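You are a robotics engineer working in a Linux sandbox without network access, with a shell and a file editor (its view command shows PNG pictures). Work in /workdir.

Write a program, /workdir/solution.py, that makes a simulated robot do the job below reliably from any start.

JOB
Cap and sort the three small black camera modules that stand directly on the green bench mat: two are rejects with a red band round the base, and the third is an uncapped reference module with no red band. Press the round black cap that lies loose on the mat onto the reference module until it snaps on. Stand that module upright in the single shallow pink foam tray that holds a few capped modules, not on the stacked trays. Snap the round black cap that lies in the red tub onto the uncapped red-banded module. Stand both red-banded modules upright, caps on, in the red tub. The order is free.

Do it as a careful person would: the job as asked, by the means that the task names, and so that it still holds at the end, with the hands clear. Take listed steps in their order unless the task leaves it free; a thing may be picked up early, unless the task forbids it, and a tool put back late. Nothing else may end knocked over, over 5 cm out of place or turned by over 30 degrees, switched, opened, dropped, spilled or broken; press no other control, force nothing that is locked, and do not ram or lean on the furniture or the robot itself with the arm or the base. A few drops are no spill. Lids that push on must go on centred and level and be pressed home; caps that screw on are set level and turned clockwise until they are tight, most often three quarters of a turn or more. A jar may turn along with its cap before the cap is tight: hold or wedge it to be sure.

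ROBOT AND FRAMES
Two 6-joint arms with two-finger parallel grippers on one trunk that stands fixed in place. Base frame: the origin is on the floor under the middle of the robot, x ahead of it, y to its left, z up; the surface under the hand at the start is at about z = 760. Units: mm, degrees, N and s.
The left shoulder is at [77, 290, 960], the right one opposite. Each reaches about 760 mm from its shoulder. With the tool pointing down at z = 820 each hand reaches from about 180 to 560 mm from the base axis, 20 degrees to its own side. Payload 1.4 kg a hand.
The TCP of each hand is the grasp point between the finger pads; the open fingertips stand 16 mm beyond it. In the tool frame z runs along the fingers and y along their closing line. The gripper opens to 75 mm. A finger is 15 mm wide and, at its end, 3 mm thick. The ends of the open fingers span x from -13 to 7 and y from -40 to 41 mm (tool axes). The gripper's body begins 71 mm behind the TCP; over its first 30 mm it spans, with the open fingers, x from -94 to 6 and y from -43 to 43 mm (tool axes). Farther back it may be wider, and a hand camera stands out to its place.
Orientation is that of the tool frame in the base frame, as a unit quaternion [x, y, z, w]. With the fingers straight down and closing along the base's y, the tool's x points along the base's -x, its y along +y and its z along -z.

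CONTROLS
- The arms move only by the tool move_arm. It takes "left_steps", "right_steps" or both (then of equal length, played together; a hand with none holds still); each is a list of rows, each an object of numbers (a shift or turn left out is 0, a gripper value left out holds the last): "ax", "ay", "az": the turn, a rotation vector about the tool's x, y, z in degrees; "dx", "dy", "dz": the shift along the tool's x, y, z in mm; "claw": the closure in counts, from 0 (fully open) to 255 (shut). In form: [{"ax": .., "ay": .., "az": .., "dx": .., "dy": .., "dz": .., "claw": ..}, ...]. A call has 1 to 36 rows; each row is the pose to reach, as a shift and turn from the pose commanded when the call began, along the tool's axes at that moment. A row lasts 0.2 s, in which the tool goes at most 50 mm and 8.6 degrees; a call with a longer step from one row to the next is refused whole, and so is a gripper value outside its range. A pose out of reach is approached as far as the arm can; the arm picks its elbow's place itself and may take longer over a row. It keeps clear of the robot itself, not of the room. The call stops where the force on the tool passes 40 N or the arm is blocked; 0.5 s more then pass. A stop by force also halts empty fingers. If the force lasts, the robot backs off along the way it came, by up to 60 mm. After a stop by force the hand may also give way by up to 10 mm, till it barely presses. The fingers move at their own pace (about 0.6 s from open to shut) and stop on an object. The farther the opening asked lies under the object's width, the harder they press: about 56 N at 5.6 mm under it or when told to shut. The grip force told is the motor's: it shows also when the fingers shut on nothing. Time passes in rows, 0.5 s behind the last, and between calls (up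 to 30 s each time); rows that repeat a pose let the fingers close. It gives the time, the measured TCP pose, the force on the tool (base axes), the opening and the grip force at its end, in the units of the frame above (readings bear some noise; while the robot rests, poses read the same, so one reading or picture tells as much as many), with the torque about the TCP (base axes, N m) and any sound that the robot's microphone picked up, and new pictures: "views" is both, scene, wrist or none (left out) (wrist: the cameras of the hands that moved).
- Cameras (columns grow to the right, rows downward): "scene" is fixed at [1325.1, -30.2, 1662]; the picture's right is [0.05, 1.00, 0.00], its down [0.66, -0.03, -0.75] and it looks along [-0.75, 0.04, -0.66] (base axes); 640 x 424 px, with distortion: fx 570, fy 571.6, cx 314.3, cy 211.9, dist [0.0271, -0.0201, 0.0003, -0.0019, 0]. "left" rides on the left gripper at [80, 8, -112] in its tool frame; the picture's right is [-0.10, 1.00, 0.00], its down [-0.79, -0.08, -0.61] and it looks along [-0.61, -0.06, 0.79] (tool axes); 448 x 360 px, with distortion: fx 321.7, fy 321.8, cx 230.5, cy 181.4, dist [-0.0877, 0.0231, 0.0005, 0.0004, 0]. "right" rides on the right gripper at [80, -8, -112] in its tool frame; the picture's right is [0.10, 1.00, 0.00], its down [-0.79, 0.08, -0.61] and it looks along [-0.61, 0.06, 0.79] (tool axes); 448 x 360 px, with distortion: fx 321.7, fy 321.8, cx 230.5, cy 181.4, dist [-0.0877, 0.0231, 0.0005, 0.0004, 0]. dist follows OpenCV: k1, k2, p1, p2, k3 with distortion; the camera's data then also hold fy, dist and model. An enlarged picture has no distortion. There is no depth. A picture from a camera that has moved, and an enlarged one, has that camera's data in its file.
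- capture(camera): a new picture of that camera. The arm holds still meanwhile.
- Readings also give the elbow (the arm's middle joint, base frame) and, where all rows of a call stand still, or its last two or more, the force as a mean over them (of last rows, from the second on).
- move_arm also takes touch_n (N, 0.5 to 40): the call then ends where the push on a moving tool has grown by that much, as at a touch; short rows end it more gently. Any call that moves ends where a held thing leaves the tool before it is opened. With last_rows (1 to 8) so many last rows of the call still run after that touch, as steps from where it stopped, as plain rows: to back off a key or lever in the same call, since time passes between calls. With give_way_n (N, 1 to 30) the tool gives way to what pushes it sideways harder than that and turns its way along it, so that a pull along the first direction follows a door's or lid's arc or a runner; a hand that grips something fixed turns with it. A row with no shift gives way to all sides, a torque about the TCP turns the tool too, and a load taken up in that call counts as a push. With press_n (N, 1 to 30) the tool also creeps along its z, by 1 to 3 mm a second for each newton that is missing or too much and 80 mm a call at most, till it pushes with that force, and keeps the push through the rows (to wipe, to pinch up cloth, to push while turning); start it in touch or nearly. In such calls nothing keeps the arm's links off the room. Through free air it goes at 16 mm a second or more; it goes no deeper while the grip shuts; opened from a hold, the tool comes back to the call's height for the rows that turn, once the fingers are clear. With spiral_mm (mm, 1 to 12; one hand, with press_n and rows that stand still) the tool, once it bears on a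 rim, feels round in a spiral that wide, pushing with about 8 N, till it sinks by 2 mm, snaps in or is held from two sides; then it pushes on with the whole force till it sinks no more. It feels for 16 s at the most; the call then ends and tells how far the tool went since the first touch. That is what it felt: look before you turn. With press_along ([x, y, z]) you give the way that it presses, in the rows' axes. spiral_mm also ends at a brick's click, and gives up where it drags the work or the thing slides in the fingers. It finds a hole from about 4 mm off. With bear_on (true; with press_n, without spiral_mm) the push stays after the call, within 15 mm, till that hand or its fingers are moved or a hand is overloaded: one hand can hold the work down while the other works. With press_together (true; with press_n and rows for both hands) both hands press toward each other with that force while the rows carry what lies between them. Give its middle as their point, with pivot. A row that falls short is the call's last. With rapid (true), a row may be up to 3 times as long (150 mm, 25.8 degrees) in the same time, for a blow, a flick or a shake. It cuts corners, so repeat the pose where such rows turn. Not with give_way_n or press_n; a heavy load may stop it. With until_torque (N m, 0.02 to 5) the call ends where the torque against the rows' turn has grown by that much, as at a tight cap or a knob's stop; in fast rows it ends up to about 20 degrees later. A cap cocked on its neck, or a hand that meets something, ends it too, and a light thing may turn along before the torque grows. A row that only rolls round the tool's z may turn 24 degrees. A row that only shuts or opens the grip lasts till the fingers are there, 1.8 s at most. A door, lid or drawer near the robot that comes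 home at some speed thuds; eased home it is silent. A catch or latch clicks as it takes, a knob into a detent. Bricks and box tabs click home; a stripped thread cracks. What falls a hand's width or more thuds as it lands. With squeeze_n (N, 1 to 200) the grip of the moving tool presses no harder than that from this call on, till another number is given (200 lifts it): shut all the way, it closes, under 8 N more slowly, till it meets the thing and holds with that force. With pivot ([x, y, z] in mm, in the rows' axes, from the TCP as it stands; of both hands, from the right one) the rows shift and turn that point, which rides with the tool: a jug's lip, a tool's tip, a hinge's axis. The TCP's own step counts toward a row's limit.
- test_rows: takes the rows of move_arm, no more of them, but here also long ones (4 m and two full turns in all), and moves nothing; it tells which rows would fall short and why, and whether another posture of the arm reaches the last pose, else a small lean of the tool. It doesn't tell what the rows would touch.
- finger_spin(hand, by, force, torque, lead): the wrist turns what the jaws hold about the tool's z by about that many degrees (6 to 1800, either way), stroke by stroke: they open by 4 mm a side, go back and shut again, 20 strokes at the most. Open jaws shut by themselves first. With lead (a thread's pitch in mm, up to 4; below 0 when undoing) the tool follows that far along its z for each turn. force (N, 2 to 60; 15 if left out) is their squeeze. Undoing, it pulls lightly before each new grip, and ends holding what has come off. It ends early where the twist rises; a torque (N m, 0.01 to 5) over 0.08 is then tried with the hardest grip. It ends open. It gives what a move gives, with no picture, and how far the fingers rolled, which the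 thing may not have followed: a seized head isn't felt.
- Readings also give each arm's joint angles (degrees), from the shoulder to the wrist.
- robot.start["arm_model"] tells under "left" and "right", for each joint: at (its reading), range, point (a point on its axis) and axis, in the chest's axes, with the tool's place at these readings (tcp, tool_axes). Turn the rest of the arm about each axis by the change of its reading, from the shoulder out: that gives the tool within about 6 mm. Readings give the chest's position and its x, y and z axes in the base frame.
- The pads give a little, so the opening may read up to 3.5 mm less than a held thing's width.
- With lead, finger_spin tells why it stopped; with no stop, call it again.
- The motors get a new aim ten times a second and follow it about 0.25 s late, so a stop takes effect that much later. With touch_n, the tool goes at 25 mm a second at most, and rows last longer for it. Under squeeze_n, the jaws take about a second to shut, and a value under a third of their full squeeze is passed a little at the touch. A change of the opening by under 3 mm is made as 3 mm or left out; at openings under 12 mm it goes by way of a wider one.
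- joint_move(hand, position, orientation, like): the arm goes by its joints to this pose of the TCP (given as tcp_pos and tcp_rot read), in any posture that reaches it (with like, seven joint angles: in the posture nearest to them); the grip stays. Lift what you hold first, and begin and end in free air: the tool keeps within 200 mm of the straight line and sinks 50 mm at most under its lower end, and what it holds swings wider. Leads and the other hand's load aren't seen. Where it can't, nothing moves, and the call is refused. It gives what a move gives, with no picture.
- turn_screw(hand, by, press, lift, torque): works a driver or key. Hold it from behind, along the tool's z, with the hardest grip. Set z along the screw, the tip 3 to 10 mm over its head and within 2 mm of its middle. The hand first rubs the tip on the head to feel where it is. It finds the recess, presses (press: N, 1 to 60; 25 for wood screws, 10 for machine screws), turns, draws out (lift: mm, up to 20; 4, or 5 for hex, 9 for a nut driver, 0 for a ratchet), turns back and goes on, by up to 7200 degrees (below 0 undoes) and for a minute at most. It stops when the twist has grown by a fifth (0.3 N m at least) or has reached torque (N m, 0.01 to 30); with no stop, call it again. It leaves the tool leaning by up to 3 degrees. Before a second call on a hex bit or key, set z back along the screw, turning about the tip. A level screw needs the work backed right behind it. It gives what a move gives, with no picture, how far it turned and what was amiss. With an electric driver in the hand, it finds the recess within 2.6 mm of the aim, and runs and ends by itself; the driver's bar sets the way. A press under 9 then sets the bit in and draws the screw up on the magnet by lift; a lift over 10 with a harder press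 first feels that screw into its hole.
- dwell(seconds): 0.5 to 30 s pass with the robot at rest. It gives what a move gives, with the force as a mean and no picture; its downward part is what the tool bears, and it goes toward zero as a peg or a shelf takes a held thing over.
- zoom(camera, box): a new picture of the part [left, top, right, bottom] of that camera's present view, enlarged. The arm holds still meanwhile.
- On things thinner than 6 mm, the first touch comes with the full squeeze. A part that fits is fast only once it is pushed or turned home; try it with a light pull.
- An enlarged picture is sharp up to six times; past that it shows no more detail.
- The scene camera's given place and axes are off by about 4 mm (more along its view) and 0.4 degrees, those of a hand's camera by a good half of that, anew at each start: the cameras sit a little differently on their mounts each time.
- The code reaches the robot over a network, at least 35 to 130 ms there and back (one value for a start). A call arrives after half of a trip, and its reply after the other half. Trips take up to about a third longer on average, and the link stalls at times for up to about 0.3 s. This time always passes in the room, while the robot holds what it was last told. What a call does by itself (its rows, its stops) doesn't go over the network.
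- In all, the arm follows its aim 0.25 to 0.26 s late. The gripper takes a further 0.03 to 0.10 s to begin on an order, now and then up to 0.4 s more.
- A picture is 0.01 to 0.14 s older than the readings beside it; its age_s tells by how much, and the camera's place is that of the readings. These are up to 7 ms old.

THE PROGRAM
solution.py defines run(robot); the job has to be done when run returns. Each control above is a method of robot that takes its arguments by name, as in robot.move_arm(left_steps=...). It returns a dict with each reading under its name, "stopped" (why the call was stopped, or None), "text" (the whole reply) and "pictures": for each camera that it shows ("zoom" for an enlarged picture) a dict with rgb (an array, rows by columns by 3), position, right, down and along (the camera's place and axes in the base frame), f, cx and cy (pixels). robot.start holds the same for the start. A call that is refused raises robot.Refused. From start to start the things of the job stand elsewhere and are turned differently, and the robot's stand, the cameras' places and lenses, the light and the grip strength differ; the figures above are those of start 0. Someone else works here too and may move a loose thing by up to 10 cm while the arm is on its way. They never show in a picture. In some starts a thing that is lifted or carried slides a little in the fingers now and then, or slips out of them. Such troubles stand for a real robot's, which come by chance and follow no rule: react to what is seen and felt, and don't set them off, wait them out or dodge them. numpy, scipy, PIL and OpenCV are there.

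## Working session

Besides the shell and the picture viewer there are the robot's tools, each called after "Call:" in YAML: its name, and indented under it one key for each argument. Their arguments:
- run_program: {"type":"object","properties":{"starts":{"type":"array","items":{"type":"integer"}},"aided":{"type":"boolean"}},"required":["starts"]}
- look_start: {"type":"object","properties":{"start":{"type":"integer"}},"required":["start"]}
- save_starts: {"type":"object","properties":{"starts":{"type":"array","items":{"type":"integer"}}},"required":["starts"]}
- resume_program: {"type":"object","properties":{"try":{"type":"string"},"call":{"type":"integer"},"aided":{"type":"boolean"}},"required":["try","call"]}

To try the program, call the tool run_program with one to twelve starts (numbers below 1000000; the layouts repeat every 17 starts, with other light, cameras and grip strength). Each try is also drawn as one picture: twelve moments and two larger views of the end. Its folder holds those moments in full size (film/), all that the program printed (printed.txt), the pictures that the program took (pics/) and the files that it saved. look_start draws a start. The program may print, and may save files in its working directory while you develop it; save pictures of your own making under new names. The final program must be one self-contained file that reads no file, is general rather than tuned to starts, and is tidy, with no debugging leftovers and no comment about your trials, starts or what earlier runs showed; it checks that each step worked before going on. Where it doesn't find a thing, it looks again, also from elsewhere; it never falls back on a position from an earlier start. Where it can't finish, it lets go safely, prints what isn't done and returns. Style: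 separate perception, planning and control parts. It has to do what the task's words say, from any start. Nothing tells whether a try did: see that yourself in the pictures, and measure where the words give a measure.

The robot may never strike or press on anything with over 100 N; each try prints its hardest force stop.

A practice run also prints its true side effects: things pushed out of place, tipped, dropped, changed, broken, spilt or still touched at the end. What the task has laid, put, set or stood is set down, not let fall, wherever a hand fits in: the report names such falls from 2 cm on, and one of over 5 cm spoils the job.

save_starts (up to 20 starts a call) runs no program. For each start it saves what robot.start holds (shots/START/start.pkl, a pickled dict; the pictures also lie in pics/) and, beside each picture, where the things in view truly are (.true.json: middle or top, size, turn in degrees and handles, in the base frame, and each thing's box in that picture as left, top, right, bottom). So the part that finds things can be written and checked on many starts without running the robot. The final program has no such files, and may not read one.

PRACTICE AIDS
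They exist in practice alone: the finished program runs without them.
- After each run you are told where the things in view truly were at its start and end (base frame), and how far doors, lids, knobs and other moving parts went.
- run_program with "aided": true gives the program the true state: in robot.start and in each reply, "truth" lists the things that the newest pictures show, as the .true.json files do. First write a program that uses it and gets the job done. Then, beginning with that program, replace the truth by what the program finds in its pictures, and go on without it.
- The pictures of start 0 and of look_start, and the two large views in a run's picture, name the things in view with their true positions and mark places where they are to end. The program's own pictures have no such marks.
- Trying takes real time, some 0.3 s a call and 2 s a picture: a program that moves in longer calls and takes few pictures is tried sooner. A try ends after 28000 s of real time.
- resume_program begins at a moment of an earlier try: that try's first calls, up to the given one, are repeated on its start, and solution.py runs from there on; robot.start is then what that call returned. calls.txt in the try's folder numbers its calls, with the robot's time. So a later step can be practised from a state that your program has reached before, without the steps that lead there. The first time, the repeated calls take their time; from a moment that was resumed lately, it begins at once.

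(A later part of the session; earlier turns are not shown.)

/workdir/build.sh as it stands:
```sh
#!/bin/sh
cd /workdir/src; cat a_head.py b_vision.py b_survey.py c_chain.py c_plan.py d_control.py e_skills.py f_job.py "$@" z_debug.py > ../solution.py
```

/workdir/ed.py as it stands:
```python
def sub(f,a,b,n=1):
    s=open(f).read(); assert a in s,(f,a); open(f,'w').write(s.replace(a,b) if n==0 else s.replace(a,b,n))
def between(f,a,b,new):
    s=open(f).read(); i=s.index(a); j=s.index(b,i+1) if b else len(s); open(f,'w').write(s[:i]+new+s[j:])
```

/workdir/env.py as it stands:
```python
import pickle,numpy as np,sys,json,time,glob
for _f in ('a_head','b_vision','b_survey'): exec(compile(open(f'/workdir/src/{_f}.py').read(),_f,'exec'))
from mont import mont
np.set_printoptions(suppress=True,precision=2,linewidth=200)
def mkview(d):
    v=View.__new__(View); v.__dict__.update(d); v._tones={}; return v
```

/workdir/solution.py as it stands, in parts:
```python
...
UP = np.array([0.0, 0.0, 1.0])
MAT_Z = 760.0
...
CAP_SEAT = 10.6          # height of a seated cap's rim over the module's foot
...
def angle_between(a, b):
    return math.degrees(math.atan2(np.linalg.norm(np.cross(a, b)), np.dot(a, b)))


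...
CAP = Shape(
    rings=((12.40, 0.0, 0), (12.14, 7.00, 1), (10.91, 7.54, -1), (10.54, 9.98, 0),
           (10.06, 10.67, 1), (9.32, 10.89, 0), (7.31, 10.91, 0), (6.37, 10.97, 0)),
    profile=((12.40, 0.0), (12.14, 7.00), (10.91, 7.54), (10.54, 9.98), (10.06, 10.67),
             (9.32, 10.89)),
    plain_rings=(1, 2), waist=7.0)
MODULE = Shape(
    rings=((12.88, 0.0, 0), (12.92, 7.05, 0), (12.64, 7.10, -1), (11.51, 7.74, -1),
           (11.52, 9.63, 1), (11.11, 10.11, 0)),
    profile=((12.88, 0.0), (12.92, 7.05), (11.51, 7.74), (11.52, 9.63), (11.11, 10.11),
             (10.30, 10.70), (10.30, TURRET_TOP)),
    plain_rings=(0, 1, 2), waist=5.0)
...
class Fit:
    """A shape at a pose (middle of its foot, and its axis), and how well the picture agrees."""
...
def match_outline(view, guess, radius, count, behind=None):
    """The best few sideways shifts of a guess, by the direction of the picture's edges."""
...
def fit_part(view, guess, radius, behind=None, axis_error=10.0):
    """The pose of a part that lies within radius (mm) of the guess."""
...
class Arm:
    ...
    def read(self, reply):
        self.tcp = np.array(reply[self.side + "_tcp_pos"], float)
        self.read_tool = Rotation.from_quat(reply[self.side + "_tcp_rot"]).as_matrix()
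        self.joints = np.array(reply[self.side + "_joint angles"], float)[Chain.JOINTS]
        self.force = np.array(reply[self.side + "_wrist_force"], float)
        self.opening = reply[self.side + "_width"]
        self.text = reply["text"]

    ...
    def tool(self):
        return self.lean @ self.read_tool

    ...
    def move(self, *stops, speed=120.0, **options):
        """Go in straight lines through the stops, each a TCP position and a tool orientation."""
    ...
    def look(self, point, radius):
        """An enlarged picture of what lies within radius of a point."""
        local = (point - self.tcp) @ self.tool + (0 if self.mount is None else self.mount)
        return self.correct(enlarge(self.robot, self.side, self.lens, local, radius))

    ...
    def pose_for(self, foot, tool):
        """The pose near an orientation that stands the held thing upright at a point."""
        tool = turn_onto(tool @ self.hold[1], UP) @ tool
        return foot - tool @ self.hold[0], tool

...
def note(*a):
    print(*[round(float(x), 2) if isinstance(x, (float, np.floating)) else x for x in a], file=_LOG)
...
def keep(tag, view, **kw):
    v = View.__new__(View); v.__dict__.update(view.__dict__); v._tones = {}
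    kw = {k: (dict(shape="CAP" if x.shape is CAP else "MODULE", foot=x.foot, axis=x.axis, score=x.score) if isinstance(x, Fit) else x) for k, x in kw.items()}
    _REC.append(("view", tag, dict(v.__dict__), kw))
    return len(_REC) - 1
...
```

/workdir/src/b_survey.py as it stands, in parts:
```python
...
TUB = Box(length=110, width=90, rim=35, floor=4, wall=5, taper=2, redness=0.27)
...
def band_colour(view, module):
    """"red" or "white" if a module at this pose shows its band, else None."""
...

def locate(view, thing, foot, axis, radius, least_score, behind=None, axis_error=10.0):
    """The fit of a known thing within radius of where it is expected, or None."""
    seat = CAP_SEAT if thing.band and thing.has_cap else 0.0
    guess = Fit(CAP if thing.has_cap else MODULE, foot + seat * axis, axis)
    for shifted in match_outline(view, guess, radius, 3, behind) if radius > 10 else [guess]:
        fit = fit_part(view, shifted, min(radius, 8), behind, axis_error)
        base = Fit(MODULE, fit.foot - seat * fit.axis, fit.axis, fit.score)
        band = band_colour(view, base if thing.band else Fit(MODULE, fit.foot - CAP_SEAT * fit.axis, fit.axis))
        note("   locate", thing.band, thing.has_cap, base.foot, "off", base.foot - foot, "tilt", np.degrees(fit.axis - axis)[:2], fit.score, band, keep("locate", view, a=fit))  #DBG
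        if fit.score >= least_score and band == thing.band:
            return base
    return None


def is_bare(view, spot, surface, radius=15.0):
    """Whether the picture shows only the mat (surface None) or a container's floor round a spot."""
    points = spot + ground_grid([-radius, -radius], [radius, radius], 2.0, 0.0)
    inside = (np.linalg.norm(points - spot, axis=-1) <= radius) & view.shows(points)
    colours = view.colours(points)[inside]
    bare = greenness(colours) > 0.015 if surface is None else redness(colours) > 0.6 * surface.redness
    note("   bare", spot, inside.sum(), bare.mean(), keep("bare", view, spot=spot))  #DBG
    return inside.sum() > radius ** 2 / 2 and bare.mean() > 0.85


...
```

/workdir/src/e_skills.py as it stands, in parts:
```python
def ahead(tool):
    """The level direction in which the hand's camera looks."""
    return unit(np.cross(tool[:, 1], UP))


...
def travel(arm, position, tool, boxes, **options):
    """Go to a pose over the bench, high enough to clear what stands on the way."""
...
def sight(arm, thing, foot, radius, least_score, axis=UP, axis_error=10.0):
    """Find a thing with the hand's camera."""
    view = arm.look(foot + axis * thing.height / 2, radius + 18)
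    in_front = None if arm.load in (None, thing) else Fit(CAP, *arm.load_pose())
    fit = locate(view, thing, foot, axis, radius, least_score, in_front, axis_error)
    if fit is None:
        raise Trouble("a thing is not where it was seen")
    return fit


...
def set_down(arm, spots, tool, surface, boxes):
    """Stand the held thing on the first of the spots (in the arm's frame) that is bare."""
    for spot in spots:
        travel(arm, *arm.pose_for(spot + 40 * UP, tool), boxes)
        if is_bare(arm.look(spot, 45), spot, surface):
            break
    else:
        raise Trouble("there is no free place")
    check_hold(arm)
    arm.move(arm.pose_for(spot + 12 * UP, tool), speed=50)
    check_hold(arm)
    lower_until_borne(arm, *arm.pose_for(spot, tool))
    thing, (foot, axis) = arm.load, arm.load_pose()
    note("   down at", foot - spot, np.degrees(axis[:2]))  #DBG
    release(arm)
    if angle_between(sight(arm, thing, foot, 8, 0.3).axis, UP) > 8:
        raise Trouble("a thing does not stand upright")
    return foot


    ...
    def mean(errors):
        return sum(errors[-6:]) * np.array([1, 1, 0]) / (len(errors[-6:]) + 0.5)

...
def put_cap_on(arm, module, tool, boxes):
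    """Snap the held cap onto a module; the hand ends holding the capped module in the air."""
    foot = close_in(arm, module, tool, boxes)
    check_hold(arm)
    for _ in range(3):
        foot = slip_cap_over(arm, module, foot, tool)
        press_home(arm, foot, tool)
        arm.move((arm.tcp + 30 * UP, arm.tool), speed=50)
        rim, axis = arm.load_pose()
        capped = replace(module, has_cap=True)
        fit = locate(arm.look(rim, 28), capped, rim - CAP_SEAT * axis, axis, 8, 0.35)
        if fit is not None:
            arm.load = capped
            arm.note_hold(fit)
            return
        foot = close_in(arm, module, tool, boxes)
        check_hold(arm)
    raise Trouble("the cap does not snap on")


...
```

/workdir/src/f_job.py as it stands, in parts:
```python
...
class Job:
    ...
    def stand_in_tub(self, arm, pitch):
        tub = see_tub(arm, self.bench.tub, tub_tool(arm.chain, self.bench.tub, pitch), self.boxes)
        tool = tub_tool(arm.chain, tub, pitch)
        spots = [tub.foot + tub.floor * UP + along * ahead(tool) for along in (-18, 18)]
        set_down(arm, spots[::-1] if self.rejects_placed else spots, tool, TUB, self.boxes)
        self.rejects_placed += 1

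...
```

```bash
cd /workdir && grep -v "  mv " runs/011_start0/dbg.txt | cut -c1-200 | tail -50
```

```text
   hold [ 6.89  0.38 22.07] [-0.5   0.   -0.87] 24.6
   bare [620.21 136.94 767.45] 172 1.0 213
   locate white True [618.99 137.85 807.37] off [ 0.67 -0.21 -0.06] tilt [ 0.21 -0.01] 0.47 red 214
SETBACK a thing is not where it was seen
   bare [361.47 197.15 759.45] 172 1.0 216
   locate white True [359.25 197.2  797.95] off [ 0.07 -0.04  0.45] tilt [ 0.17 -0.13] 0.48 white 217
   hold [ 6.6   0.36 21.72] [-0.5   0.   -0.87] 24.6
   locate white True [357.34 197.76 768.71] off [-0.04  0.02 -0.24] tilt [ 0.22 -0.01] 0.48 white 219
   hold [ 6.76  0.37 21.9 ] [-0.5   0.   -0.86] 24.6
   down at [-3.6   0.37 -2.81] [ 0.4  -0.19]
   locate white True [357.93 198.66 758.53] off [0.05 1.13 1.89] tilt [-0.17  0.17] 0.61 white 225
   ident [ 301.84 -107.26  760.  ] 0.35 0.39 None red 229
   ident [380.16 -81.29 760.  ] 0.19 0.3 red None 230
   ident [ 540.06 -329.3   760.  ] 0.07 0.09 red None 231
   ident [ 539.18 -347.87  760.  ] 0.07 0.08 red None 232
   ident [359.22 191.04 760.  ] 0.39 0.39 None white 234
survey [ 306.5 -192.5  760. ] 9.92 0.56 [674.5  92.5 760. ] -0.59 0.54 [([300.0, -106.0], 'red', True, True), ([375.0, -80.0], 'red', False, True), ([540.0, -329.0], None, True, False), ([539.0, -348.
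   locate white True [355.4  198.97 760.86] off [-1.68  2.84  1.41] tilt [-0.01 -0.01] 0.4 white 237
   locate white True [356.4  201.02 760.94] off [0.99 2.05 0.08] tilt [-0.2  -1.09] 0.58 white 239
   offset [-0.41  8.97  0.94] lean [ 0.02 -1.5   0.01]
   locate white True [355.46 198.44 759.66] off [-0.74 -1.49 -1.27] tilt [-0.17 -0.05] 0.6 white 241
   grasp miss [-0.44  0.65 -1.14]
   locate white True [355.6  198.5  760.16] off [0.14 0.05 0.49] tilt [-0.1   0.15] 0.61 white 243
   grasp miss [-1.23  0.99 -0.14]
   locate white True [355.9  199.47 790.1 ] off [ 0.66 -0.04  0.95] tilt [0.14 0.33] 0.56 white 246
   hold [ 0.59  0.2  24.3 ] [ 0.    0.01 -1.  ] 24.6
   bare [384.59  92.97 760.94] 172 0.9 249
   locate white True [384.08  92.41 802.46] off [-0.64  0.27  0.05] tilt [ 0.01 -0.1 ] 0.58 white 250
   hold [ 1.27  0.06 24.25] [ 0.    0.01 -1.  ] 24.6
   locate white True [384.77  93.45 773.75] off [ 0.15 -0.09  0.3 ] tilt [-0.13  0.05] 0.59 white 252
   hold [ 1.1   0.07 23.95] [ 0.    0.01 -1.  ] 24.6
   down at [-1.05 -0.95  0.02] [-0.05  0.03]
   locate white True [384.04  93.05 762.  ] off [0.5  1.04 1.05] tilt [-0.04 -0.21] 0.51 white 257
   ident [ 301.87 -107.79  760.  ] 0.36 0.39 None red 261
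   ident [383.92 -81.61 760.  ] 0.21 0.29 red None 262
   ident [ 538.81 -350.04  760.  ] 0.08 0.07 red None 263
   ident [387.18  85.42 760.  ] 0.38 0.37 None white 265
survey [ 306.5 -192.5  760. ] 9.92 0.56 [674.5  86.5 760. ] -0.3 0.57 [([300.0, -106.0], 'red', True, True), ([375.0, -80.0], 'red', False, True), ([539.0, -350.0], None, True, False), ([385.0, 86.0],
   locate white True [385.33  90.49 759.64] off [ 0.42 -4.19 -1.3 ] tilt [-0.    0.02] 0.36 white 268
   locate white True [385.26  89.95 759.3 ] off [-0.06 -0.54 -0.34] tilt [0.21 1.09] 0.59 white 270
   offset [ 0.15  5.34 -0.71] lean [ 1.11 -1.71 -0.01]
   locate white True [386.85  92.4  758.53] off [ 1.38  1.34 -0.75] tilt [0.07 0.12] 0.51 white 272
   grasp miss [ 1.23 -0.01 -1.1 ]
   locate white True [385.93  90.74 758.7 ] off [-0.91 -1.65  0.16] tilt [0.03 0.06] 0.51 white 274
   grasp miss [-0.56 -0.53  0.58]
   locate white True [383.55  91.04 787.11] off [ 0.73 -0.13  1.36] tilt [-0.56 -0.03] 0.46 white 277
   hold [ 6.38  0.31 21.76] [-0.49 -0.01 -0.87] 24.6
   bare [619.88 137.13 767.29] 172 1.0 280
   locate white True [619.64 137.78 808.73] off [0.59 0.06 0.08] tilt [ 0.29 -0.08] 0.47 red 281
SETBACK a thing is not where it was seen
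```

```bash
cd /workdir && grep "bare" runs/011_start0/dbg.txt | cut -c1-200; ids=$(grep "bare" runs/011_start0/dbg.txt | awk '{print $NF}' | head -6 | paste -sd,); python showrec.py runs/011_start0 $ids 3
```

```text
   bare [321.42  18.32 762.82] 172 0.84 53
   bare [285.42  -5.68 762.82] 172 0.84 55
   bare [357.42  66.32 762.82] 172 0.9 57
   bare [619.79 137.27 767.66] 172 1.0 89
   bare [360.82 197.2  759.66] 172 1.0 92
   bare [384.11  93.   760.6 ] 172 0.94 121
   bare [625.83 156.92 767.46] 172 1.0 149
   bare [361.33 197.42 759.46] 172 1.0 152
   bare [384.46  93.07 760.47] 172 0.9 181
   bare [620.21 136.94 767.45] 172 1.0 213
   bare [361.47 197.15 759.45] 172 1.0 216
   bare [384.59  92.97 760.94] 172 0.9 249
   bare [619.88 137.13 767.29] 172 1.0 280
```

View /tmp/v.png

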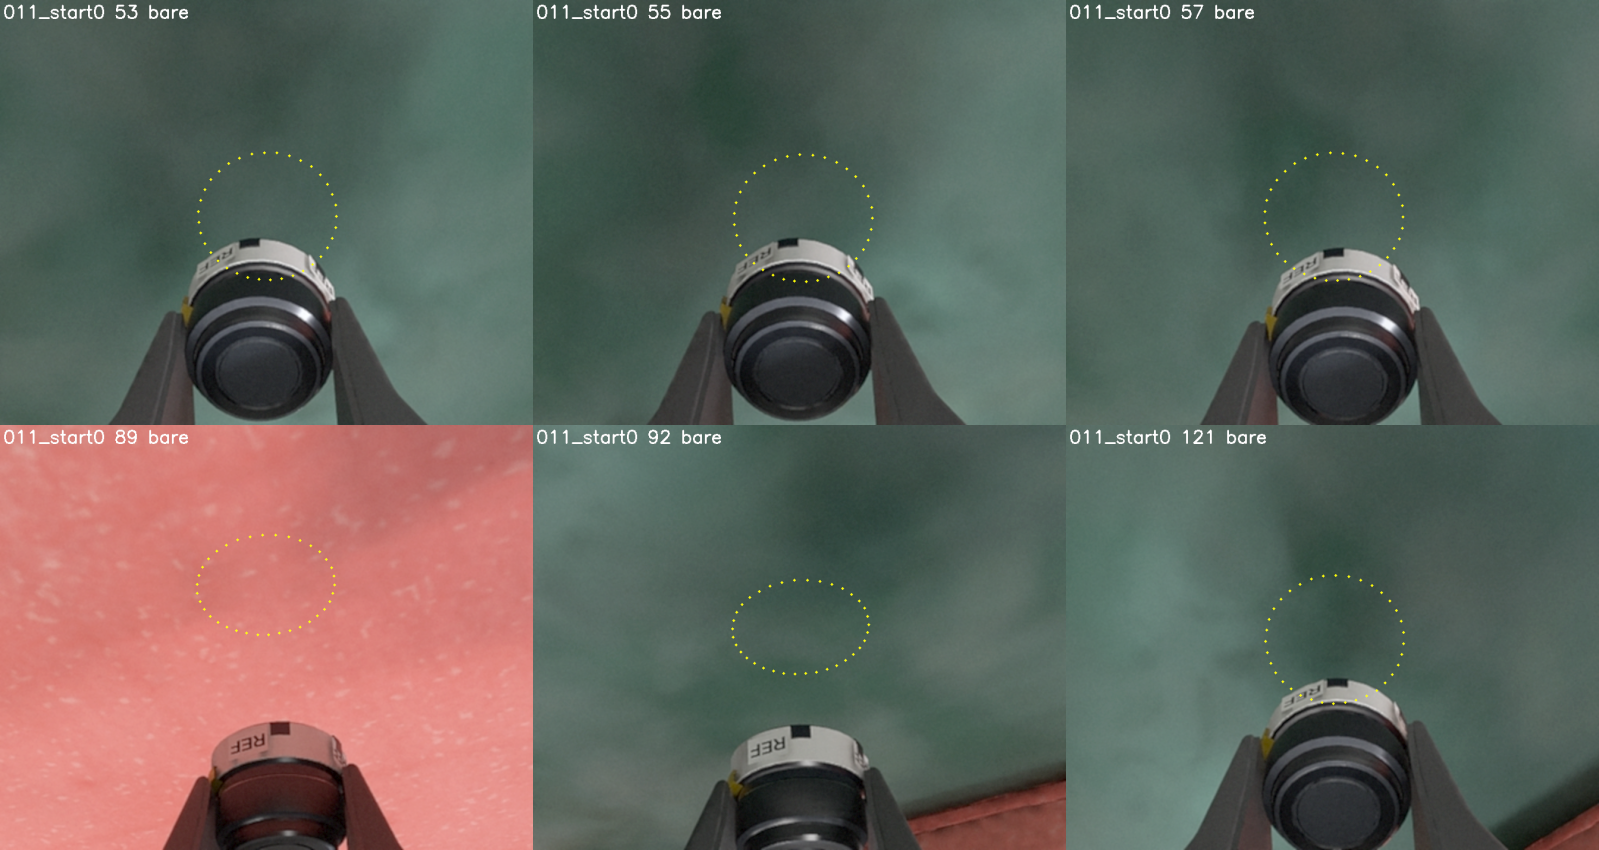

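```bash
cd /workdir && python - <<'E'
from ed import *
f='src/b_survey.py'
between(f,'def locate(','def is_bare','''def locate(view, thing, foot, axis, radius, least_score, behind=None, axis_error=10.0, by_band=False):
    """The fit of a known thing within radius of where it is expected, or None."""
    seat = CAP_SEAT if thing.band and thing.has_cap else 0.0
    guess = Fit(CAP if thing.has_cap else MODULE, foot + seat * axis, axis)
    for shifted in match_outline(view, guess, radius, 3, behind) if radius > 10 else [guess]:
        fit = fit_part(view, shifted, min(radius, 8), behind, axis_error)
        base = Fit(MODULE, fit.foot - seat * fit.axis, fit.axis, fit.score)
        band = band_colour(view, base if thing.band else Fit(MODULE, fit.foot - CAP_SEAT * fit.axis, fit.axis))
        note("   locate", thing.band, thing.has_cap, base.foot, "off", base.foot - foot, "tilt", np.degrees(fit.axis - axis)[:2], fit.score, band, keep("locate", view, a=fit))  #DBG
        if fit.score >= least_score and (band == thing.band or not by_band):
            return base
    return None


''')
sub(f,'def is_bare(view, spot, surface, radius=15.0):','def is_bare(view, spot, surface, radius):')
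sub(f,'''    return inside.sum() > radius ** 2 / 2 and bare.mean() > 0.85''','''    return inside.sum() > radius ** 2 / 2 and bare.mean() > 0.9''')
f='src/e_skills.py'
sub(f,'''    fit = locate(view, thing, foot, axis, radius, least_score, in_front, axis_error)
''','''    fit = locate(view, thing, foot, axis, radius, least_score, in_front, axis_error,
                 by_band=radius > 10 and thing.foot[2] <= MAT_Z)
''')
sub(f,'''        travel(arm, *arm.pose_for(spot + 40 * UP, tool), boxes)
        if is_bare(arm.look(spot, 45), spot, surface):''','''        stand_off = max(15 - angle_between(tool[:, 2], -UP), 0) * ahead(tool)
        travel(arm, *arm.pose_for(spot + 40 * UP + stand_off, tool), boxes)
        if is_bare(arm.look(spot, 45), spot, surface, 14 if surface is TUB else 20):''')
sub(f,'''    arm.move(arm.pose_for(spot + 12 * UP, tool), speed=50)
''','''    arm.move(arm.pose_for(spot + 38 * UP, tool), arm.pose_for(spot + 12 * UP, tool), speed=50)
''')
sub(f,'rim - CAP_SEAT * axis, axis, 8, 0.35)','rim - CAP_SEAT * axis, axis, 8, 0.35, by_band=True)')
f='src/f_job.py'
sub(f,'for along in (-18, 18)]','for along in (-24, 13)]')
E
./build.sh; python -c "import ast;ast.parse(open('solution.py').read())"
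```

```text
(no output)
```

Call:
run_program:
  starts: [0,1,4,7,13]
  aided: true

```text
start 0: the program ran to its end; ended at 264 s after 258 calls; force stops 0; side effects: none; picture: runs/012_start0/film.png
truly, at the start (base frame, mm): reference module middle [267.0, 84.0, 770.0], turned 11.0 degrees; foam work tray top [650.0, 99.0, 768.0], turned -90.0 degrees; red-banded reject module middle [376.0, -73.0, 770.0], turned -65.0 degrees; reject tub top [305.0, -185.0, 763.0], turned -81.0 degrees; red-banded reject module middle [300.0, -100.0, 770.0], turned -90.0 degrees; round cap middle [305.0, -185.0, 770.0], turned -81.0 degrees; reject tub middle [305.0, -185.0, 777.0], turned -81.0 degrees; round cap middle [360.0, 150.0, 766.0], turned -90.0 degrees; round cap middle [300.0, -100.0, 777.0], turned -90.0 degrees; round cap middle [507.0, -51.0, 785.0], turned 80.0 degrees; camera module middle [507.0, -51.0, 778.0], turned 80.0 degrees; round cap middle [539.0, -53.0, 785.0], turned -140.0 degrees; round cap middle [514.0, -16.0, 785.0], turned -150.0 degrees; camera module middle [539.0, -53.0, 778.0], turned -140.0 degrees; camera module middle [514.0, -16.0, 778.0], turned -150.0 degrees; round cap middle [548.0, -8.0, 785.0], turned -145.0 degrees
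truly, at the end (base frame, mm): reference module middle [620.0, 139.0, 778.0], turned 42.0 degrees; foam work tray top [650.0, 99.0, 768.0], turned -90.0 degrees; red-banded reject module middle [281.0, -185.0, 774.0], turned -98.0 degrees; reject tub top [305.0, -185.0, 763.0], turned -81.0 degrees; red-banded reject module middle [319.0, -184.0, 774.0], turned -126.0 degrees; round cap middle [281.0, -185.0, 781.0], turned -83.0 degrees; round cap middle [319.0, -184.0, 781.0], turned -126.0 degrees; reject tub middle [305.0, -185.0, 777.0], turned -81.0 degrees; oval cover middle [527.0, -450.0, 769.0], turned -109.0 degrees; oval cover middle [527.0, -481.0, 769.0], turned -73.0 degrees; oval cover middle [527.0, -515.0, 769.0], turned -66.0 degrees; oval cover middle [564.0, -449.0, 769.0], turned -98.0 degrees; cover dish middle [545.0, -500.0, 768.0], turned -90.0 degrees; oval cover middle [564.0, -483.0, 769.0], turned -96.0 degrees; oval cover middle [527.0, -552.0, 769.0], turned -76.0 degrees; camera module middle [626.0, -304.0, 823.0], turned -93.0 degrees
Setback: the tub is not where it was seen
Setback: the tub is not where it was seen
Done.

start 1: the program ran to its end; ended at 118 s after 148 calls; force stops 0; side effects: reference module/cap is still touched; picture: runs/012_start1/film.png
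truly, at the start (base frame, mm): reference module middle [273.0, 91.0, 770.0], turned -166.0 degrees; foam work tray top [692.0, 108.0, 768.0], turned 93.0 degrees; red-banded reject module middle [379.0, -53.0, 770.0], turned -48.0 degrees; reject tub top [385.0, -256.0, 763.0], turned -150.0 degrees; red-banded reject module middle [300.0, -100.0, 770.0], turned -90.0 degrees; round cap middle [300.0, -100.0, 777.0], turned -90.0 degrees; round cap middle [360.0, 150.0, 766.0], turned -90.0 degrees; round cap middle [385.0, -256.0, 770.0], turned -150.0 degrees; reject tub middle [385.0, -256.0, 777.0], turned -150.0 degrees; round cap middle [480.0, -61.0, 785.0], turned -7.0 degrees; round cap middle [503.0, 108.0, 785.0], turned -17.0 degrees; round cap middle [466.0, 211.0, 785.0], turned 118.0 degrees; camera module middle [503.0, 108.0, 778.0], turned -17.0 degrees; camera module middle [466.0, 211.0, 778.0], turned 118.0 degrees; round cap middle [465.0, 238.0, 785.0], turned -27.0 degrees; oval cover middle [501.0, 170.0, 773.0], turned 101.0 degrees
truly, at the end (base frame, mm): reference module middle [273.0, 91.0, 770.0], turned -166.0 degrees; foam work tray top [692.0, 108.0, 768.0], turned 93.0 degrees; red-banded reject module middle [379.0, -53.0, 770.0], turned -48.0 degrees; reject tub top [385.0, -256.0, 763.0], turned -150.0 degrees; red-banded reject module middle [300.0, -100.0, 770.0], turned -90.0 degrees; round cap middle [280.0, 87.0, 813.0], turned -109.0 degrees; round cap middle [300.0, -100.0, 777.0], turned -90.0 degrees; round cap middle [503.0, 108.0, 785.0], turned -17.0 degrees; round cap middle [466.0, 211.0, 785.0], turned 118.0 degrees; camera module middle [503.0, 108.0, 778.0], turned -17.0 degrees; camera module middle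 [466.0, 211.0, 778.0], turned 118.0 degrees; round cap middle [385.0, -256.0, 770.0], turned -150.0 degrees; reject tub middle [385.0, -256.0, 777.0], turned -150.0 degrees; round cap middle [511.0, 56.0, 774.0], turned 93.0 degrees; oval cover middle [501.0, 170.0, 773.0], turned 101.0 degrees; round cap middle [465.0, 238.0, 785.0], turned -27.0 degrees
Setback: a thing is not where it was seen
Setback: a thing is not where it was seen
Setback: a thing is not where it was seen
Setback: a thing is not where it was seen
Not done.

start 4: the program ran to its end; ended at 294 s after 304 calls; force stops 0; side effects: reject module is still touched; reject module/cap is still touched; picture: runs/012_start4/film.png
truly, at the start (base frame, mm): reference module middle [239.0, -7.0, 770.0], turned 80.0 degrees; foam work tray top [601.0, 127.0, 768.0], turned -92.0 degrees; red-banded reject module middle [316.0, 43.0, 770.0], turned 163.0 degrees; reject tub top [339.0, -226.0, 763.0], turned 143.0 degrees; red-banded reject module middle [300.0, -100.0, 770.0], turned -90.0 degrees; round cap middle [300.0, -100.0, 777.0], turned -90.0 degrees; round cap middle [360.0, 150.0, 766.0], turned -90.0 degrees; round cap middle [339.0, -226.0, 770.0], turned 143.0 degrees; reject tub middle [339.0, -226.0, 777.0], turned 143.0 degrees; round cap middle [460.0, 17.0, 785.0], turned -152.0 degrees; round cap middle [452.0, -17.0, 785.0], turned 78.0 degrees; camera module middle [460.0, 17.0, 778.0], turned -152.0 degrees; camera module middle [452.0, -17.0, 778.0], turned 78.0 degrees; round cap middle [494.0, 24.0, 785.0], turned -147.0 degrees; round cap middle [484.0, -21.0, 785.0], turned -142.0 degrees; camera module middle [494.0, 24.0, 778.0], turned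 -147.0 degrees
truly, at the end (base frame, mm): reference module middle [617.0, 121.0, 778.0], turned 130.0 degrees; foam work tray top [601.0, 127.0, 768.0], turned -92.0 degrees; red-banded reject module middle [338.0, -223.0, 819.0], turned 153.0 degrees; reject tub top [339.0, -226.0, 763.0], turned 143.0 degrees; red-banded reject module middle [370.0, -358.0, 770.0], turned -138.0 degrees; round cap middle [338.0, -223.0, 826.0], turned 147.0 degrees; reject tub middle [339.0, -226.0, 777.0], turned 143.0 degrees; round cap middle [370.0, -358.0, 777.0], turned -138.0 degrees; round cap middle [452.0, -17.0, 785.0], turned 78.0 degrees; camera module middle [452.0, -17.0, 778.0], turned 78.0 degrees; round cap middle [484.0, -21.0, 785.0], turned -142.0 degrees; camera module middle [484.0, -21.0, 778.0], turned -142.0 degrees; round cap middle [460.0, 17.0, 785.0], turned -152.0 degrees; camera module middle [460.0, 17.0, 778.0], turned -152.0 degrees; camera module middle [626.0, -236.0, 823.0], turned -84.0 degrees; camera module middle [627.0, -203.0, 823.0], turned -88.0 degrees
Setback: a thing is not where it was seen
Setback: the tub is not where it was seen
Setback: the tub is not where it was seen
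Setback: the tub is not where it was seen
Not done.

start 7: the program ran to its end; ended at 256 s after 277 calls; force stops 0; side effects: reject module is still touched; reject module/cap is still touched; picture: runs/012_start7/film.png
truly, at the start (base frame, mm): reference module middle [320.0, 40.0, 770.0], turned -160.0 degrees; foam work tray top [650.0, 99.0, 768.0], turned -90.0 degrees; red-banded reject module middle [310.0, -39.0, 770.0], turned 133.0 degrees; reject tub top [363.0, -223.0, 763.0], turned -68.0 degrees; red-banded reject module middle [300.0, -100.0, 770.0], turned -90.0 degrees; round cap middle [300.0, -100.0, 777.0], turned -90.0 degrees; round cap middle [360.0, 150.0, 766.0], turned -90.0 degrees; round cap middle [363.0, -223.0, 770.0], turned -68.0 degrees; reject tub middle [363.0, -223.0, 777.0], turned -68.0 degrees; round cap middle [507.0, -51.0, 785.0], turned 80.0 degrees; camera module middle [507.0, -51.0, 778.0], turned 80.0 degrees; round cap middle [514.0, -16.0, 785.0], turned -150.0 degrees; camera module middle [514.0, -16.0, 778.0], turned -150.0 degrees; round cap middle [539.0, -53.0, 785.0], turned -140.0 degrees; camera module middle [539.0, -53.0, 778.0], turned -140.0 degrees; round cap middle [548.0, -8.0, 785.0], turned -145.0 degrees
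truly, at the end (base frame, mm): reference module middle [630.0, 148.0, 778.0], turned -115.0 degrees; foam work tray top [650.0, 99.0, 768.0], turned -90.0 degrees; red-banded reject module middle [340.0, -233.0, 774.0], turned 105.0 degrees; reject tub top [363.0, -223.0, 763.0], turned -68.0 degrees; red-banded reject module middle [368.0, -214.0, 819.0], turned -101.0 degrees; round cap middle [368.0, -214.0, 825.0], turned -101.0 degrees; round cap middle [340.0, -233.0, 781.0], turned -67.0 degrees; reject tub middle [363.0, -223.0, 777.0], turned -68.0 degrees; round cap middle [507.0, -51.0, 785.0], turned 80.0 degrees; camera module middle [507.0, -51.0, 778.0], turned 80.0 degrees; round cap middle [539.0, -53.0, 785.0], turned -140.0 degrees; camera module middle [539.0, -53.0, 778.0], turned -140.0 degrees; round cap middle [514.0, -16.0, 785.0], turned -150.0 degrees; camera module middle [514.0, -16.0, 778.0], turned -150.0 degrees; camera module middle [627.0, -203.0, 823.0], turned -88.0 degrees; camera module middle [626.0, -236.0, 823.0], turned -84.0 degrees
Setback: the tub is not where it was seen
Setback: the tub is not where it was seen
Setback: the tub is not where it was seen
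Setback: the tub is not where it was seen
Not done.

start 13: the program ran to its end; ended at 202 s after 179 calls; force stops 0; side effects: none; picture: runs/012_start13/film.png
truly, at the start (base frame, mm): reference module middle [268.0, 86.0, 770.0], turned 85.0 degrees; foam work tray top [650.0, 99.0, 768.0], turned -90.0 degrees; red-banded reject module middle [305.0, -150.0, 770.0], turned -179.0 degrees; reject tub top [324.0, -256.0, 763.0], turned 4.0 degrees; red-banded reject module middle [300.0, -100.0, 770.0], turned -90.0 degrees; round cap middle [324.0, -256.0, 770.0], turned 4.0 degrees; reject tub middle [324.0, -256.0, 777.0], turned 4.0 degrees; round cap middle [360.0, 150.0, 766.0], turned -90.0 degrees; round cap middle [300.0, -100.0, 777.0], turned -90.0 degrees; round cap middle [514.0, -16.0, 785.0], turned -150.0 degrees; camera module middle [514.0, -16.0, 778.0], turned -150.0 degrees; round cap middle [507.0, -51.0, 785.0], turned 80.0 degrees; camera module middle [507.0, -51.0, 778.0], turned 80.0 degrees; round cap middle [548.0, -8.0, 785.0], turned -145.0 degrees; camera module middle [548.0, -8.0, 778.0], turned -145.0 degrees; round cap middle [539.0, -53.0, 785.0], turned -140.0 degrees
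truly, at the end (base frame, mm): reference module middle [629.0, 137.0, 778.0], turned 115.0 degrees; foam work tray top [650.0, 99.0, 768.0], turned -90.0 degrees; red-banded reject module middle [325.0, -279.0, 774.0], turned -94.0 degrees; reject tub top [324.0, -256.0, 763.0], turned 4.0 degrees; red-banded reject module middle [323.0, -246.0, 774.0], turned -35.0 degrees; round cap middle [325.0, -279.0, 781.0], turned 2.0 degrees; round cap middle [323.0, -246.0, 781.0], turned -35.0 degrees; reject tub middle [324.0, -256.0, 777.0], turned 4.0 degrees; oval cover middle [527.0, -450.0, 769.0], turned -109.0 degrees; oval cover middle [527.0, -481.0, 769.0], turned -73.0 degrees; oval cover middle [527.0, -515.0, 769.0], turned -66.0 degrees; oval cover middle [564.0, -449.0, 769.0], turned -98.0 degrees; cover dish middle [545.0, -500.0, 768.0], turned -90.0 degrees; oval cover middle [564.0, -483.0, 769.0], turned -96.0 degrees; oval cover middle [527.0, -552.0, 769.0], turned -76.0 degrees; camera module middle [626.0, -304.0, 823.0], turned -93.0 degrees
Done.
```

```bash
cd /workdir; for s in 0 4 7 13; do echo == $s; grep -E "^   tub|SETBACK" runs/012_start$s/dbg.txt | cut -c1-160; done; echo == 1; grep -v "  mv " runs/012_start1/dbg.txt | grep -v ident | cut -c1-170 | head -48
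```

```text
== 0
   tub [ 1.5 -5.5  0. ] -2.73 0.35 131
SETBACK the tub is not where it was seen
   tub [ 1.5 -2.5  0. ] -3.91 0.31 164
SETBACK the tub is not where it was seen
   tub [-3.5  9.5  0. ] -2.73 0.39 197
   tub [-2.5 11.5  0. ] -3.91 0.45 231
== 4
SETBACK a thing is not where it was seen
   tub [ 0.5 -0.5  0. ] -1.01 0.34 223
SETBACK the tub is not where it was seen
   tub [ 0.5 -0.5  0. ] -2.19 0.24 257
SETBACK the tub is not where it was seen
   tub [ 0.5 -1.5  0. ] -1.01 0.27 290
SETBACK the tub is not where it was seen
== 7
   tub [2.5 8.5 0. ] -2.73 0.4 140
   tub [0.5 5.5 0. ] -2.34 0.31 171
SETBACK the tub is not where it was seen
   tub [-9.5 -8.5  0. ] -2.73 0.28 204
SETBACK the tub is not where it was seen
   tub [0.5 3.5 0. ] -2.73 0.31 234
SETBACK the tub is not where it was seen
   tub [-10.5  -6.5   0. ] -2.19 0.27 264
SETBACK the tub is not where it was seen
== 13
   tub [ 2.5 -5.5  0. ] -1.8 0.58 129
   tub [ 3.5 -8.5  0. ] 2.34 0.52 157
== 1
survey [ 377.5 -255.5  760. ] 117.27 0.65 [645.5 111.5 760. ] 3.3 0.59 [([292.0, -100.0], 'red', True, True), ([370.0, -53.0], 'red', False, True), ([350.0, 150.0], None,
   locate None True [355.5  147.41 762.92] off [ 5.36 -2.5   2.92] tilt [ 0.9  -0.32] 0.37 None 13
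   fingers [ 1.7  -2.92 -1.57] 0.86 16
   locate None True [359.82 149.12 761.45] off [ 3.2  2.1 -1.6] tilt [0.37 0.24] 0.52 None 17
   offset [10.07 -0.55  1.48] lean [-0.08 -1.26 -0.  ]
   locate None True [359.87 149.97 761.43] off [-0.33  0.61 -0.05] tilt [-0.16 -0.08] 0.53 None 19
   grasp miss [2.67 0.22 1.53]
   locate None True [359.19 148.78 761.36] off [-0.68 -1.19 -0.06] tilt [-0.19 -0.12] 0.53 None 21
   grasp miss [ 0.05 -0.12  0.36]
   locate None True [359.13 148.68 790.43] off [ 1.08 -0.55 -0.03] tilt [0.08 0.51] 0.54 None 24
   hold [-1.26  0.   16.36] [ 0.  0. -1.] 24.6
   locate white False [273.84  88.91 758.17] off [ 0.54 -1.47 -3.31] tilt [-0. -0.] 0.24 white 27
   locate white False [273.84  88.9  758.15] off [ 0.55 -1.48 -3.33] tilt [-0. -0.] 0.24 white 28
   locate white False [273.84  88.91 758.17] off [ 0.54 -1.47 -3.31] tilt [-0. -0.] 0.24 white 29
SETBACK a thing is not where it was seen
   bare [335.07 119.45 761.48] 317 1.0 31
   locate None True [349.55 112.47 800.96] off [-0.12 -0.24  0.22] tilt [-0.11 -0.09] 0.56 None 32
   hold [-1.3  -0.26 16.14] [ 0.01  0.   -1.  ] 24.6
   locate None True [333.14 119.11 772.67] off [ 0.09 -0.19 -0.17] tilt [0.16 0.15] 0.54 None 34
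   hold [-1.47 -0.37 16.31] [ 0.    0.01 -1.  ] 24.6
   down at [-0.74  1.4  -0.5 ] [ 0.29 -0.19]
   locate None True [333.65 121.84 762.64] off [-0.68  0.99  1.67] tilt [-0.08 -0.19] 0.49 None 39
survey [ 376.5 -254.5  760. ] 119.61 0.65 [645.5 111.5 760. ] 3.3 0.59 [([292.0, -100.0], 'red', True, True), ([370.0, -53.0], 'red', False, True), ([324.0, 121.0], None,
   locate None True [333.13 120.36 761.62] off [-0.67 -0.05  0.14] tilt [-0. -0.] 0.34 None 52
   locate None True [333.81 121.5  761.68] off [0.68 1.15 0.06] tilt [ 0.09 -0.13] 0.5 None 54
   offset [10.17  0.42  1.68] lean [-0.21 -1.36 -0.  ]
   locate None True [333.57 121.07 761.75] off [-0.34 -0.31  0.07] tilt [-0.29  0.04] 0.52 None 56
   grasp miss [ 1.32  0.23 -0.15]
   locate None True [335.48 121.46 789.89] off [ 0.33 -0.49  0.15] tilt [0.13 0.16] 0.56 None 59
   hold [-1.87 -0.22 16.71] [ 0.  0. -1.] 24.6
   locate white False [273.05  90.7  763.68] off [-0.35 -0.65  2.  ] tilt [-0.   -0.01] 0.22 white 62
   locate white False [273.48  90.34 762.21] off [ 0.08 -1.01  0.53] tilt [-0.   -0.01] 0.21 white 63
   locate white False [273.48  90.34 762.21] off [ 0.08 -1.01  0.53] tilt [-0.   -0.01] 0.21 white 64
SETBACK a thing is not where it was seen
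   bare [335.17 120.42 761.68] 317 1.0 66
   locate None True [346.97 113.41 800.22] off [ 0.16  0.21 -0.37] tilt [ 0.01 -0.01] 0.56 None 67
   hold [-1.9   0.04 17.07] [ 0.  0. -1.] 24.6
   locate None True [332.52 121.54 773.95] off [-0.56 -0.05  0.73] tilt [ 0.02 -0.08] 0.53 None 69
   hold [-1.46 -0.32 16.34] [ 0. -0. -1.] 24.6
   down at [-2.13  0.78 -0.43] [ 0.13 -0.2 ]
   locate None True [333.53 122.23 762.47] off [0.49 1.04 1.22] tilt [-0.08  0.05] 0.49 None 74
survey [ 375.5 -253.5  760. ] 119.61 0.65 [647.5 111.5 760. ] 4.19 0.59 [([292.0, -100.0], 'red', True, True), ([370.0, -53.0], 'red', False, True), ([324.0, 122.0], None
   locate None True [332.79 121.38 761.92] off [-0.95 -1.03  0.24] tilt [-0. -0.] 0.34 None 87
   locate None True [333.03 121.37 762.19] off [ 0.23 -0.01  0.27] tilt [0.01 0.  ] 0.5 None 89
   offset [ 9.47 -0.62  2.19] lean [-0.21 -1.37 -0.  ]
   locate None True [333.37 122.06 761.59] off [ 0.33  0.69 -0.6 ] tilt [-0.47 -0.01] 0.52 None 91
   grasp miss [ 1.91 -0.88  0.79]
   locate None True [333.03 122.32 761.74] off [-0.34  0.26  0.14] tilt [-0.24 -0.08] 0.54 None 93
```

```bash
cd /workdir && python showrec.py runs/012_start0 0:131,4:257,7:140,7:204,13:157,1:27,1:62,13:129 4
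```

```text
(no output)
```

View /tmp/v.png

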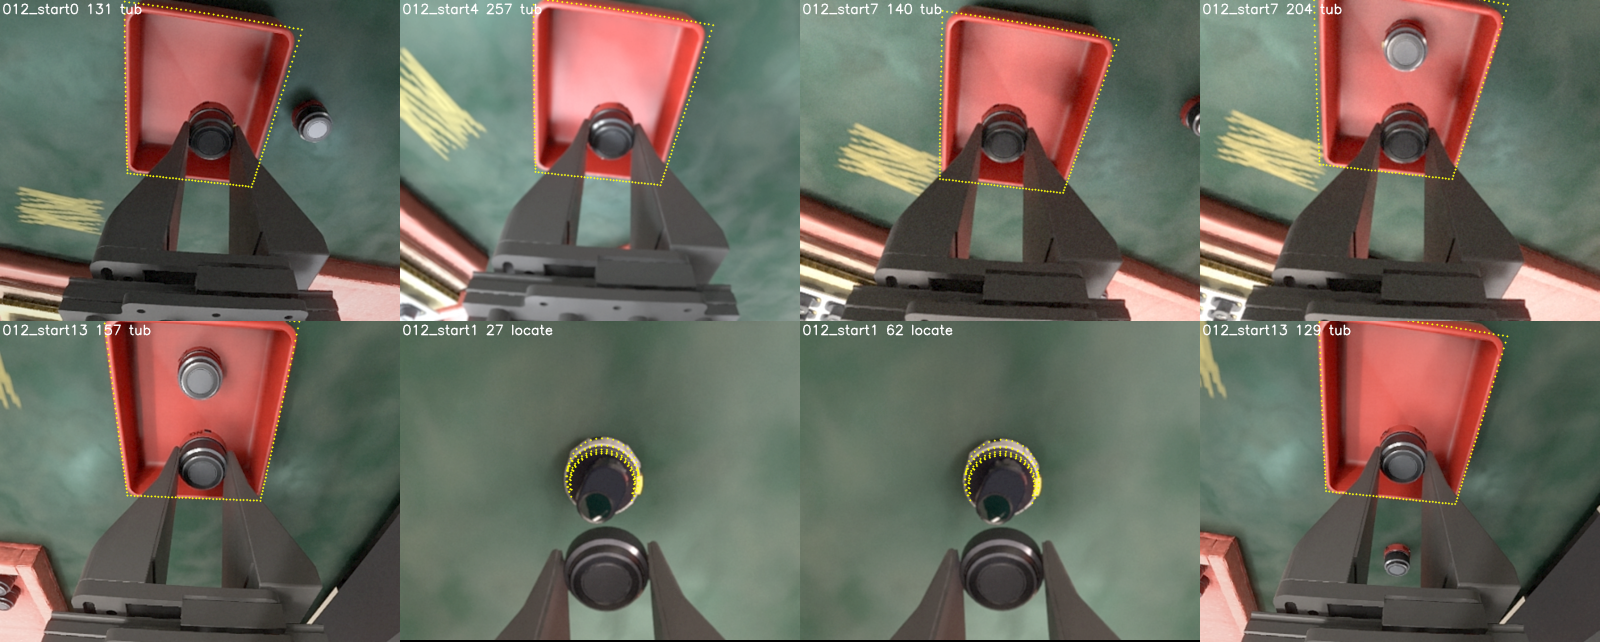

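```bash
cd /workdir && cat > stats.py <<'E'
import re,sys,glob,numpy as np
for d in sorted(sum([glob.glob(a) for a in sys.argv[1:]],[])):
    L=open(d+'/dbg.txt').read().split('\n'); S={}
    for l in L:
        p=l.split()
        if l.startswith('   locate'): S.setdefault('CAP' if p[2]=='True' else 'MOD'+p[1][0],[]).append(float(p[-3]))
        if l.startswith('   pair'): S.setdefault('pairM',[]).append(float(p[-2]))
        if l.startswith('   fingers'): S.setdefault('fing',[]).append(float(p[-2]))
    print(d.split('/')[-1],' '.join(f'{k}:{min(v):.2f}/{np.median(v):.2f}/{len(v)}' for k,v in sorted(S.items())),'| touches',[re.findall(r'n (\d+) (\d+)',l)[0] for a,l in zip(L[1:],L) if l.startswith('   touch')][-1:], sum(l.startswith('   touch') for l in L),'press',[l.split()[1] for l in L if l.startswith('   press')])
E
python stats.py 'runs/012_*'; grep -E "touch|pair|press|!!" runs/012_start7/dbg.txt | cut -c1-170
```

```text
012_start0 CAP:0.35/0.59/51 MODr:0.30/0.48/2 MODw:0.31/0.39/2 fing:0.73/0.80/2 pairM:0.47/0.48/4 | touches [('4', '1')] 4 press ['1', '4', '1', '4', '7', '10', '13']
012_start1 CAP:0.33/0.52/31 MODw:0.21/0.24/12 fing:0.86/0.86/1 | touches [] 0 press []
012_start13 CAP:0.43/0.63/32 MODr:0.41/0.54/2 MODw:0.45/0.55/2 fing:0.80/0.82/2 pairM:0.65/0.69/4 | touches [('6', '2')] 4 press ['1', '4', '7', '10', '1', '4', '7', '10', '13', '16', '19']
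012_start4 CAP:0.29/0.49/54 MODr:0.22/0.23/5 MODw:0.38/0.48/2 fing:0.77/0.78/2 pairM:0.61/0.69/8 | touches [('11', '4')] 8 press ['1', '4', '7', '10', '13', '1', '4', '7', '10']
012_start7 CAP:0.34/0.58/51 MODr:0.30/0.42/2 MODw:0.37/0.48/2 fing:0.70/0.78/2 pairM:0.57/0.61/5 | touches [('11', '4')] 5 press ['1', '4', '7', '10', '13', '16', '1', '4', '7']
   pair [-2.39  0.37 23.64] moved [-0.1  -0.27 -0.06] tilt [ 0.06 -0.1 ] 0.7 0.64 30
   touch [-1.07  0.65 -4.29] n 4 1
   press 1 [-0.89  1.28 11.31] [-0.4 -0.1  4.1]
   press 4 [-0.38  1.51 11.01] [-1.4  1.5  6. ]
   press 7 [-0.92  1.16 10.41] [-1.4  2.3  9. ]
   press 10 [-0.12  1.76 10.11] [ 0.3  1.2 11.6]
   press 13 [-1.15  1.17  9.91] [-0.3  0.  15. ]
   !! 40.2 ['heard: snap'] None
   press 16 [0.26 2.11 8.21] [ 0.5 -0.7 17.1]
   pair [ 2.19  0.94 24.37] moved [0.4  0.06 0.11] tilt [-0.4 -0.1] 0.59 0.57 113
   touch [-1.84  0.76 -0.68] n 5 1
   pair [-1.73  0.81 19.23] moved [-0.2  -0.31 -0.61] tilt [-0.16 -0.3 ] 0.57 0.62 119
   touch [ 0.75  0.31 -0.38] n 8 2
   pair [ 0.54  0.38 19.28] moved [ 0.32  0.4  -0.25] tilt [-0.04  0.11] 0.58 0.6 124
   touch [ 0.6  -0.15 -0.14] n 9 3
   pair [ 0.76 -0.14 19.46] moved [-0.1  -0.09 -0.12] tilt [-0.1  -0.31] 0.57 0.61 127
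   touch [-0.52  1.56 -4.71] n 11 4
   press 1 [-1.65  0.68 13.79] [ 0.  -1.   5.5]
   press 4 [-1.19  0.1  13.39] [1.3 1.2 8.1]
   !! 137.1 ['heard: snap'] None
   press 7 [-2.24  1.52 11.89] [ 2.2  0.8 10.9]
```

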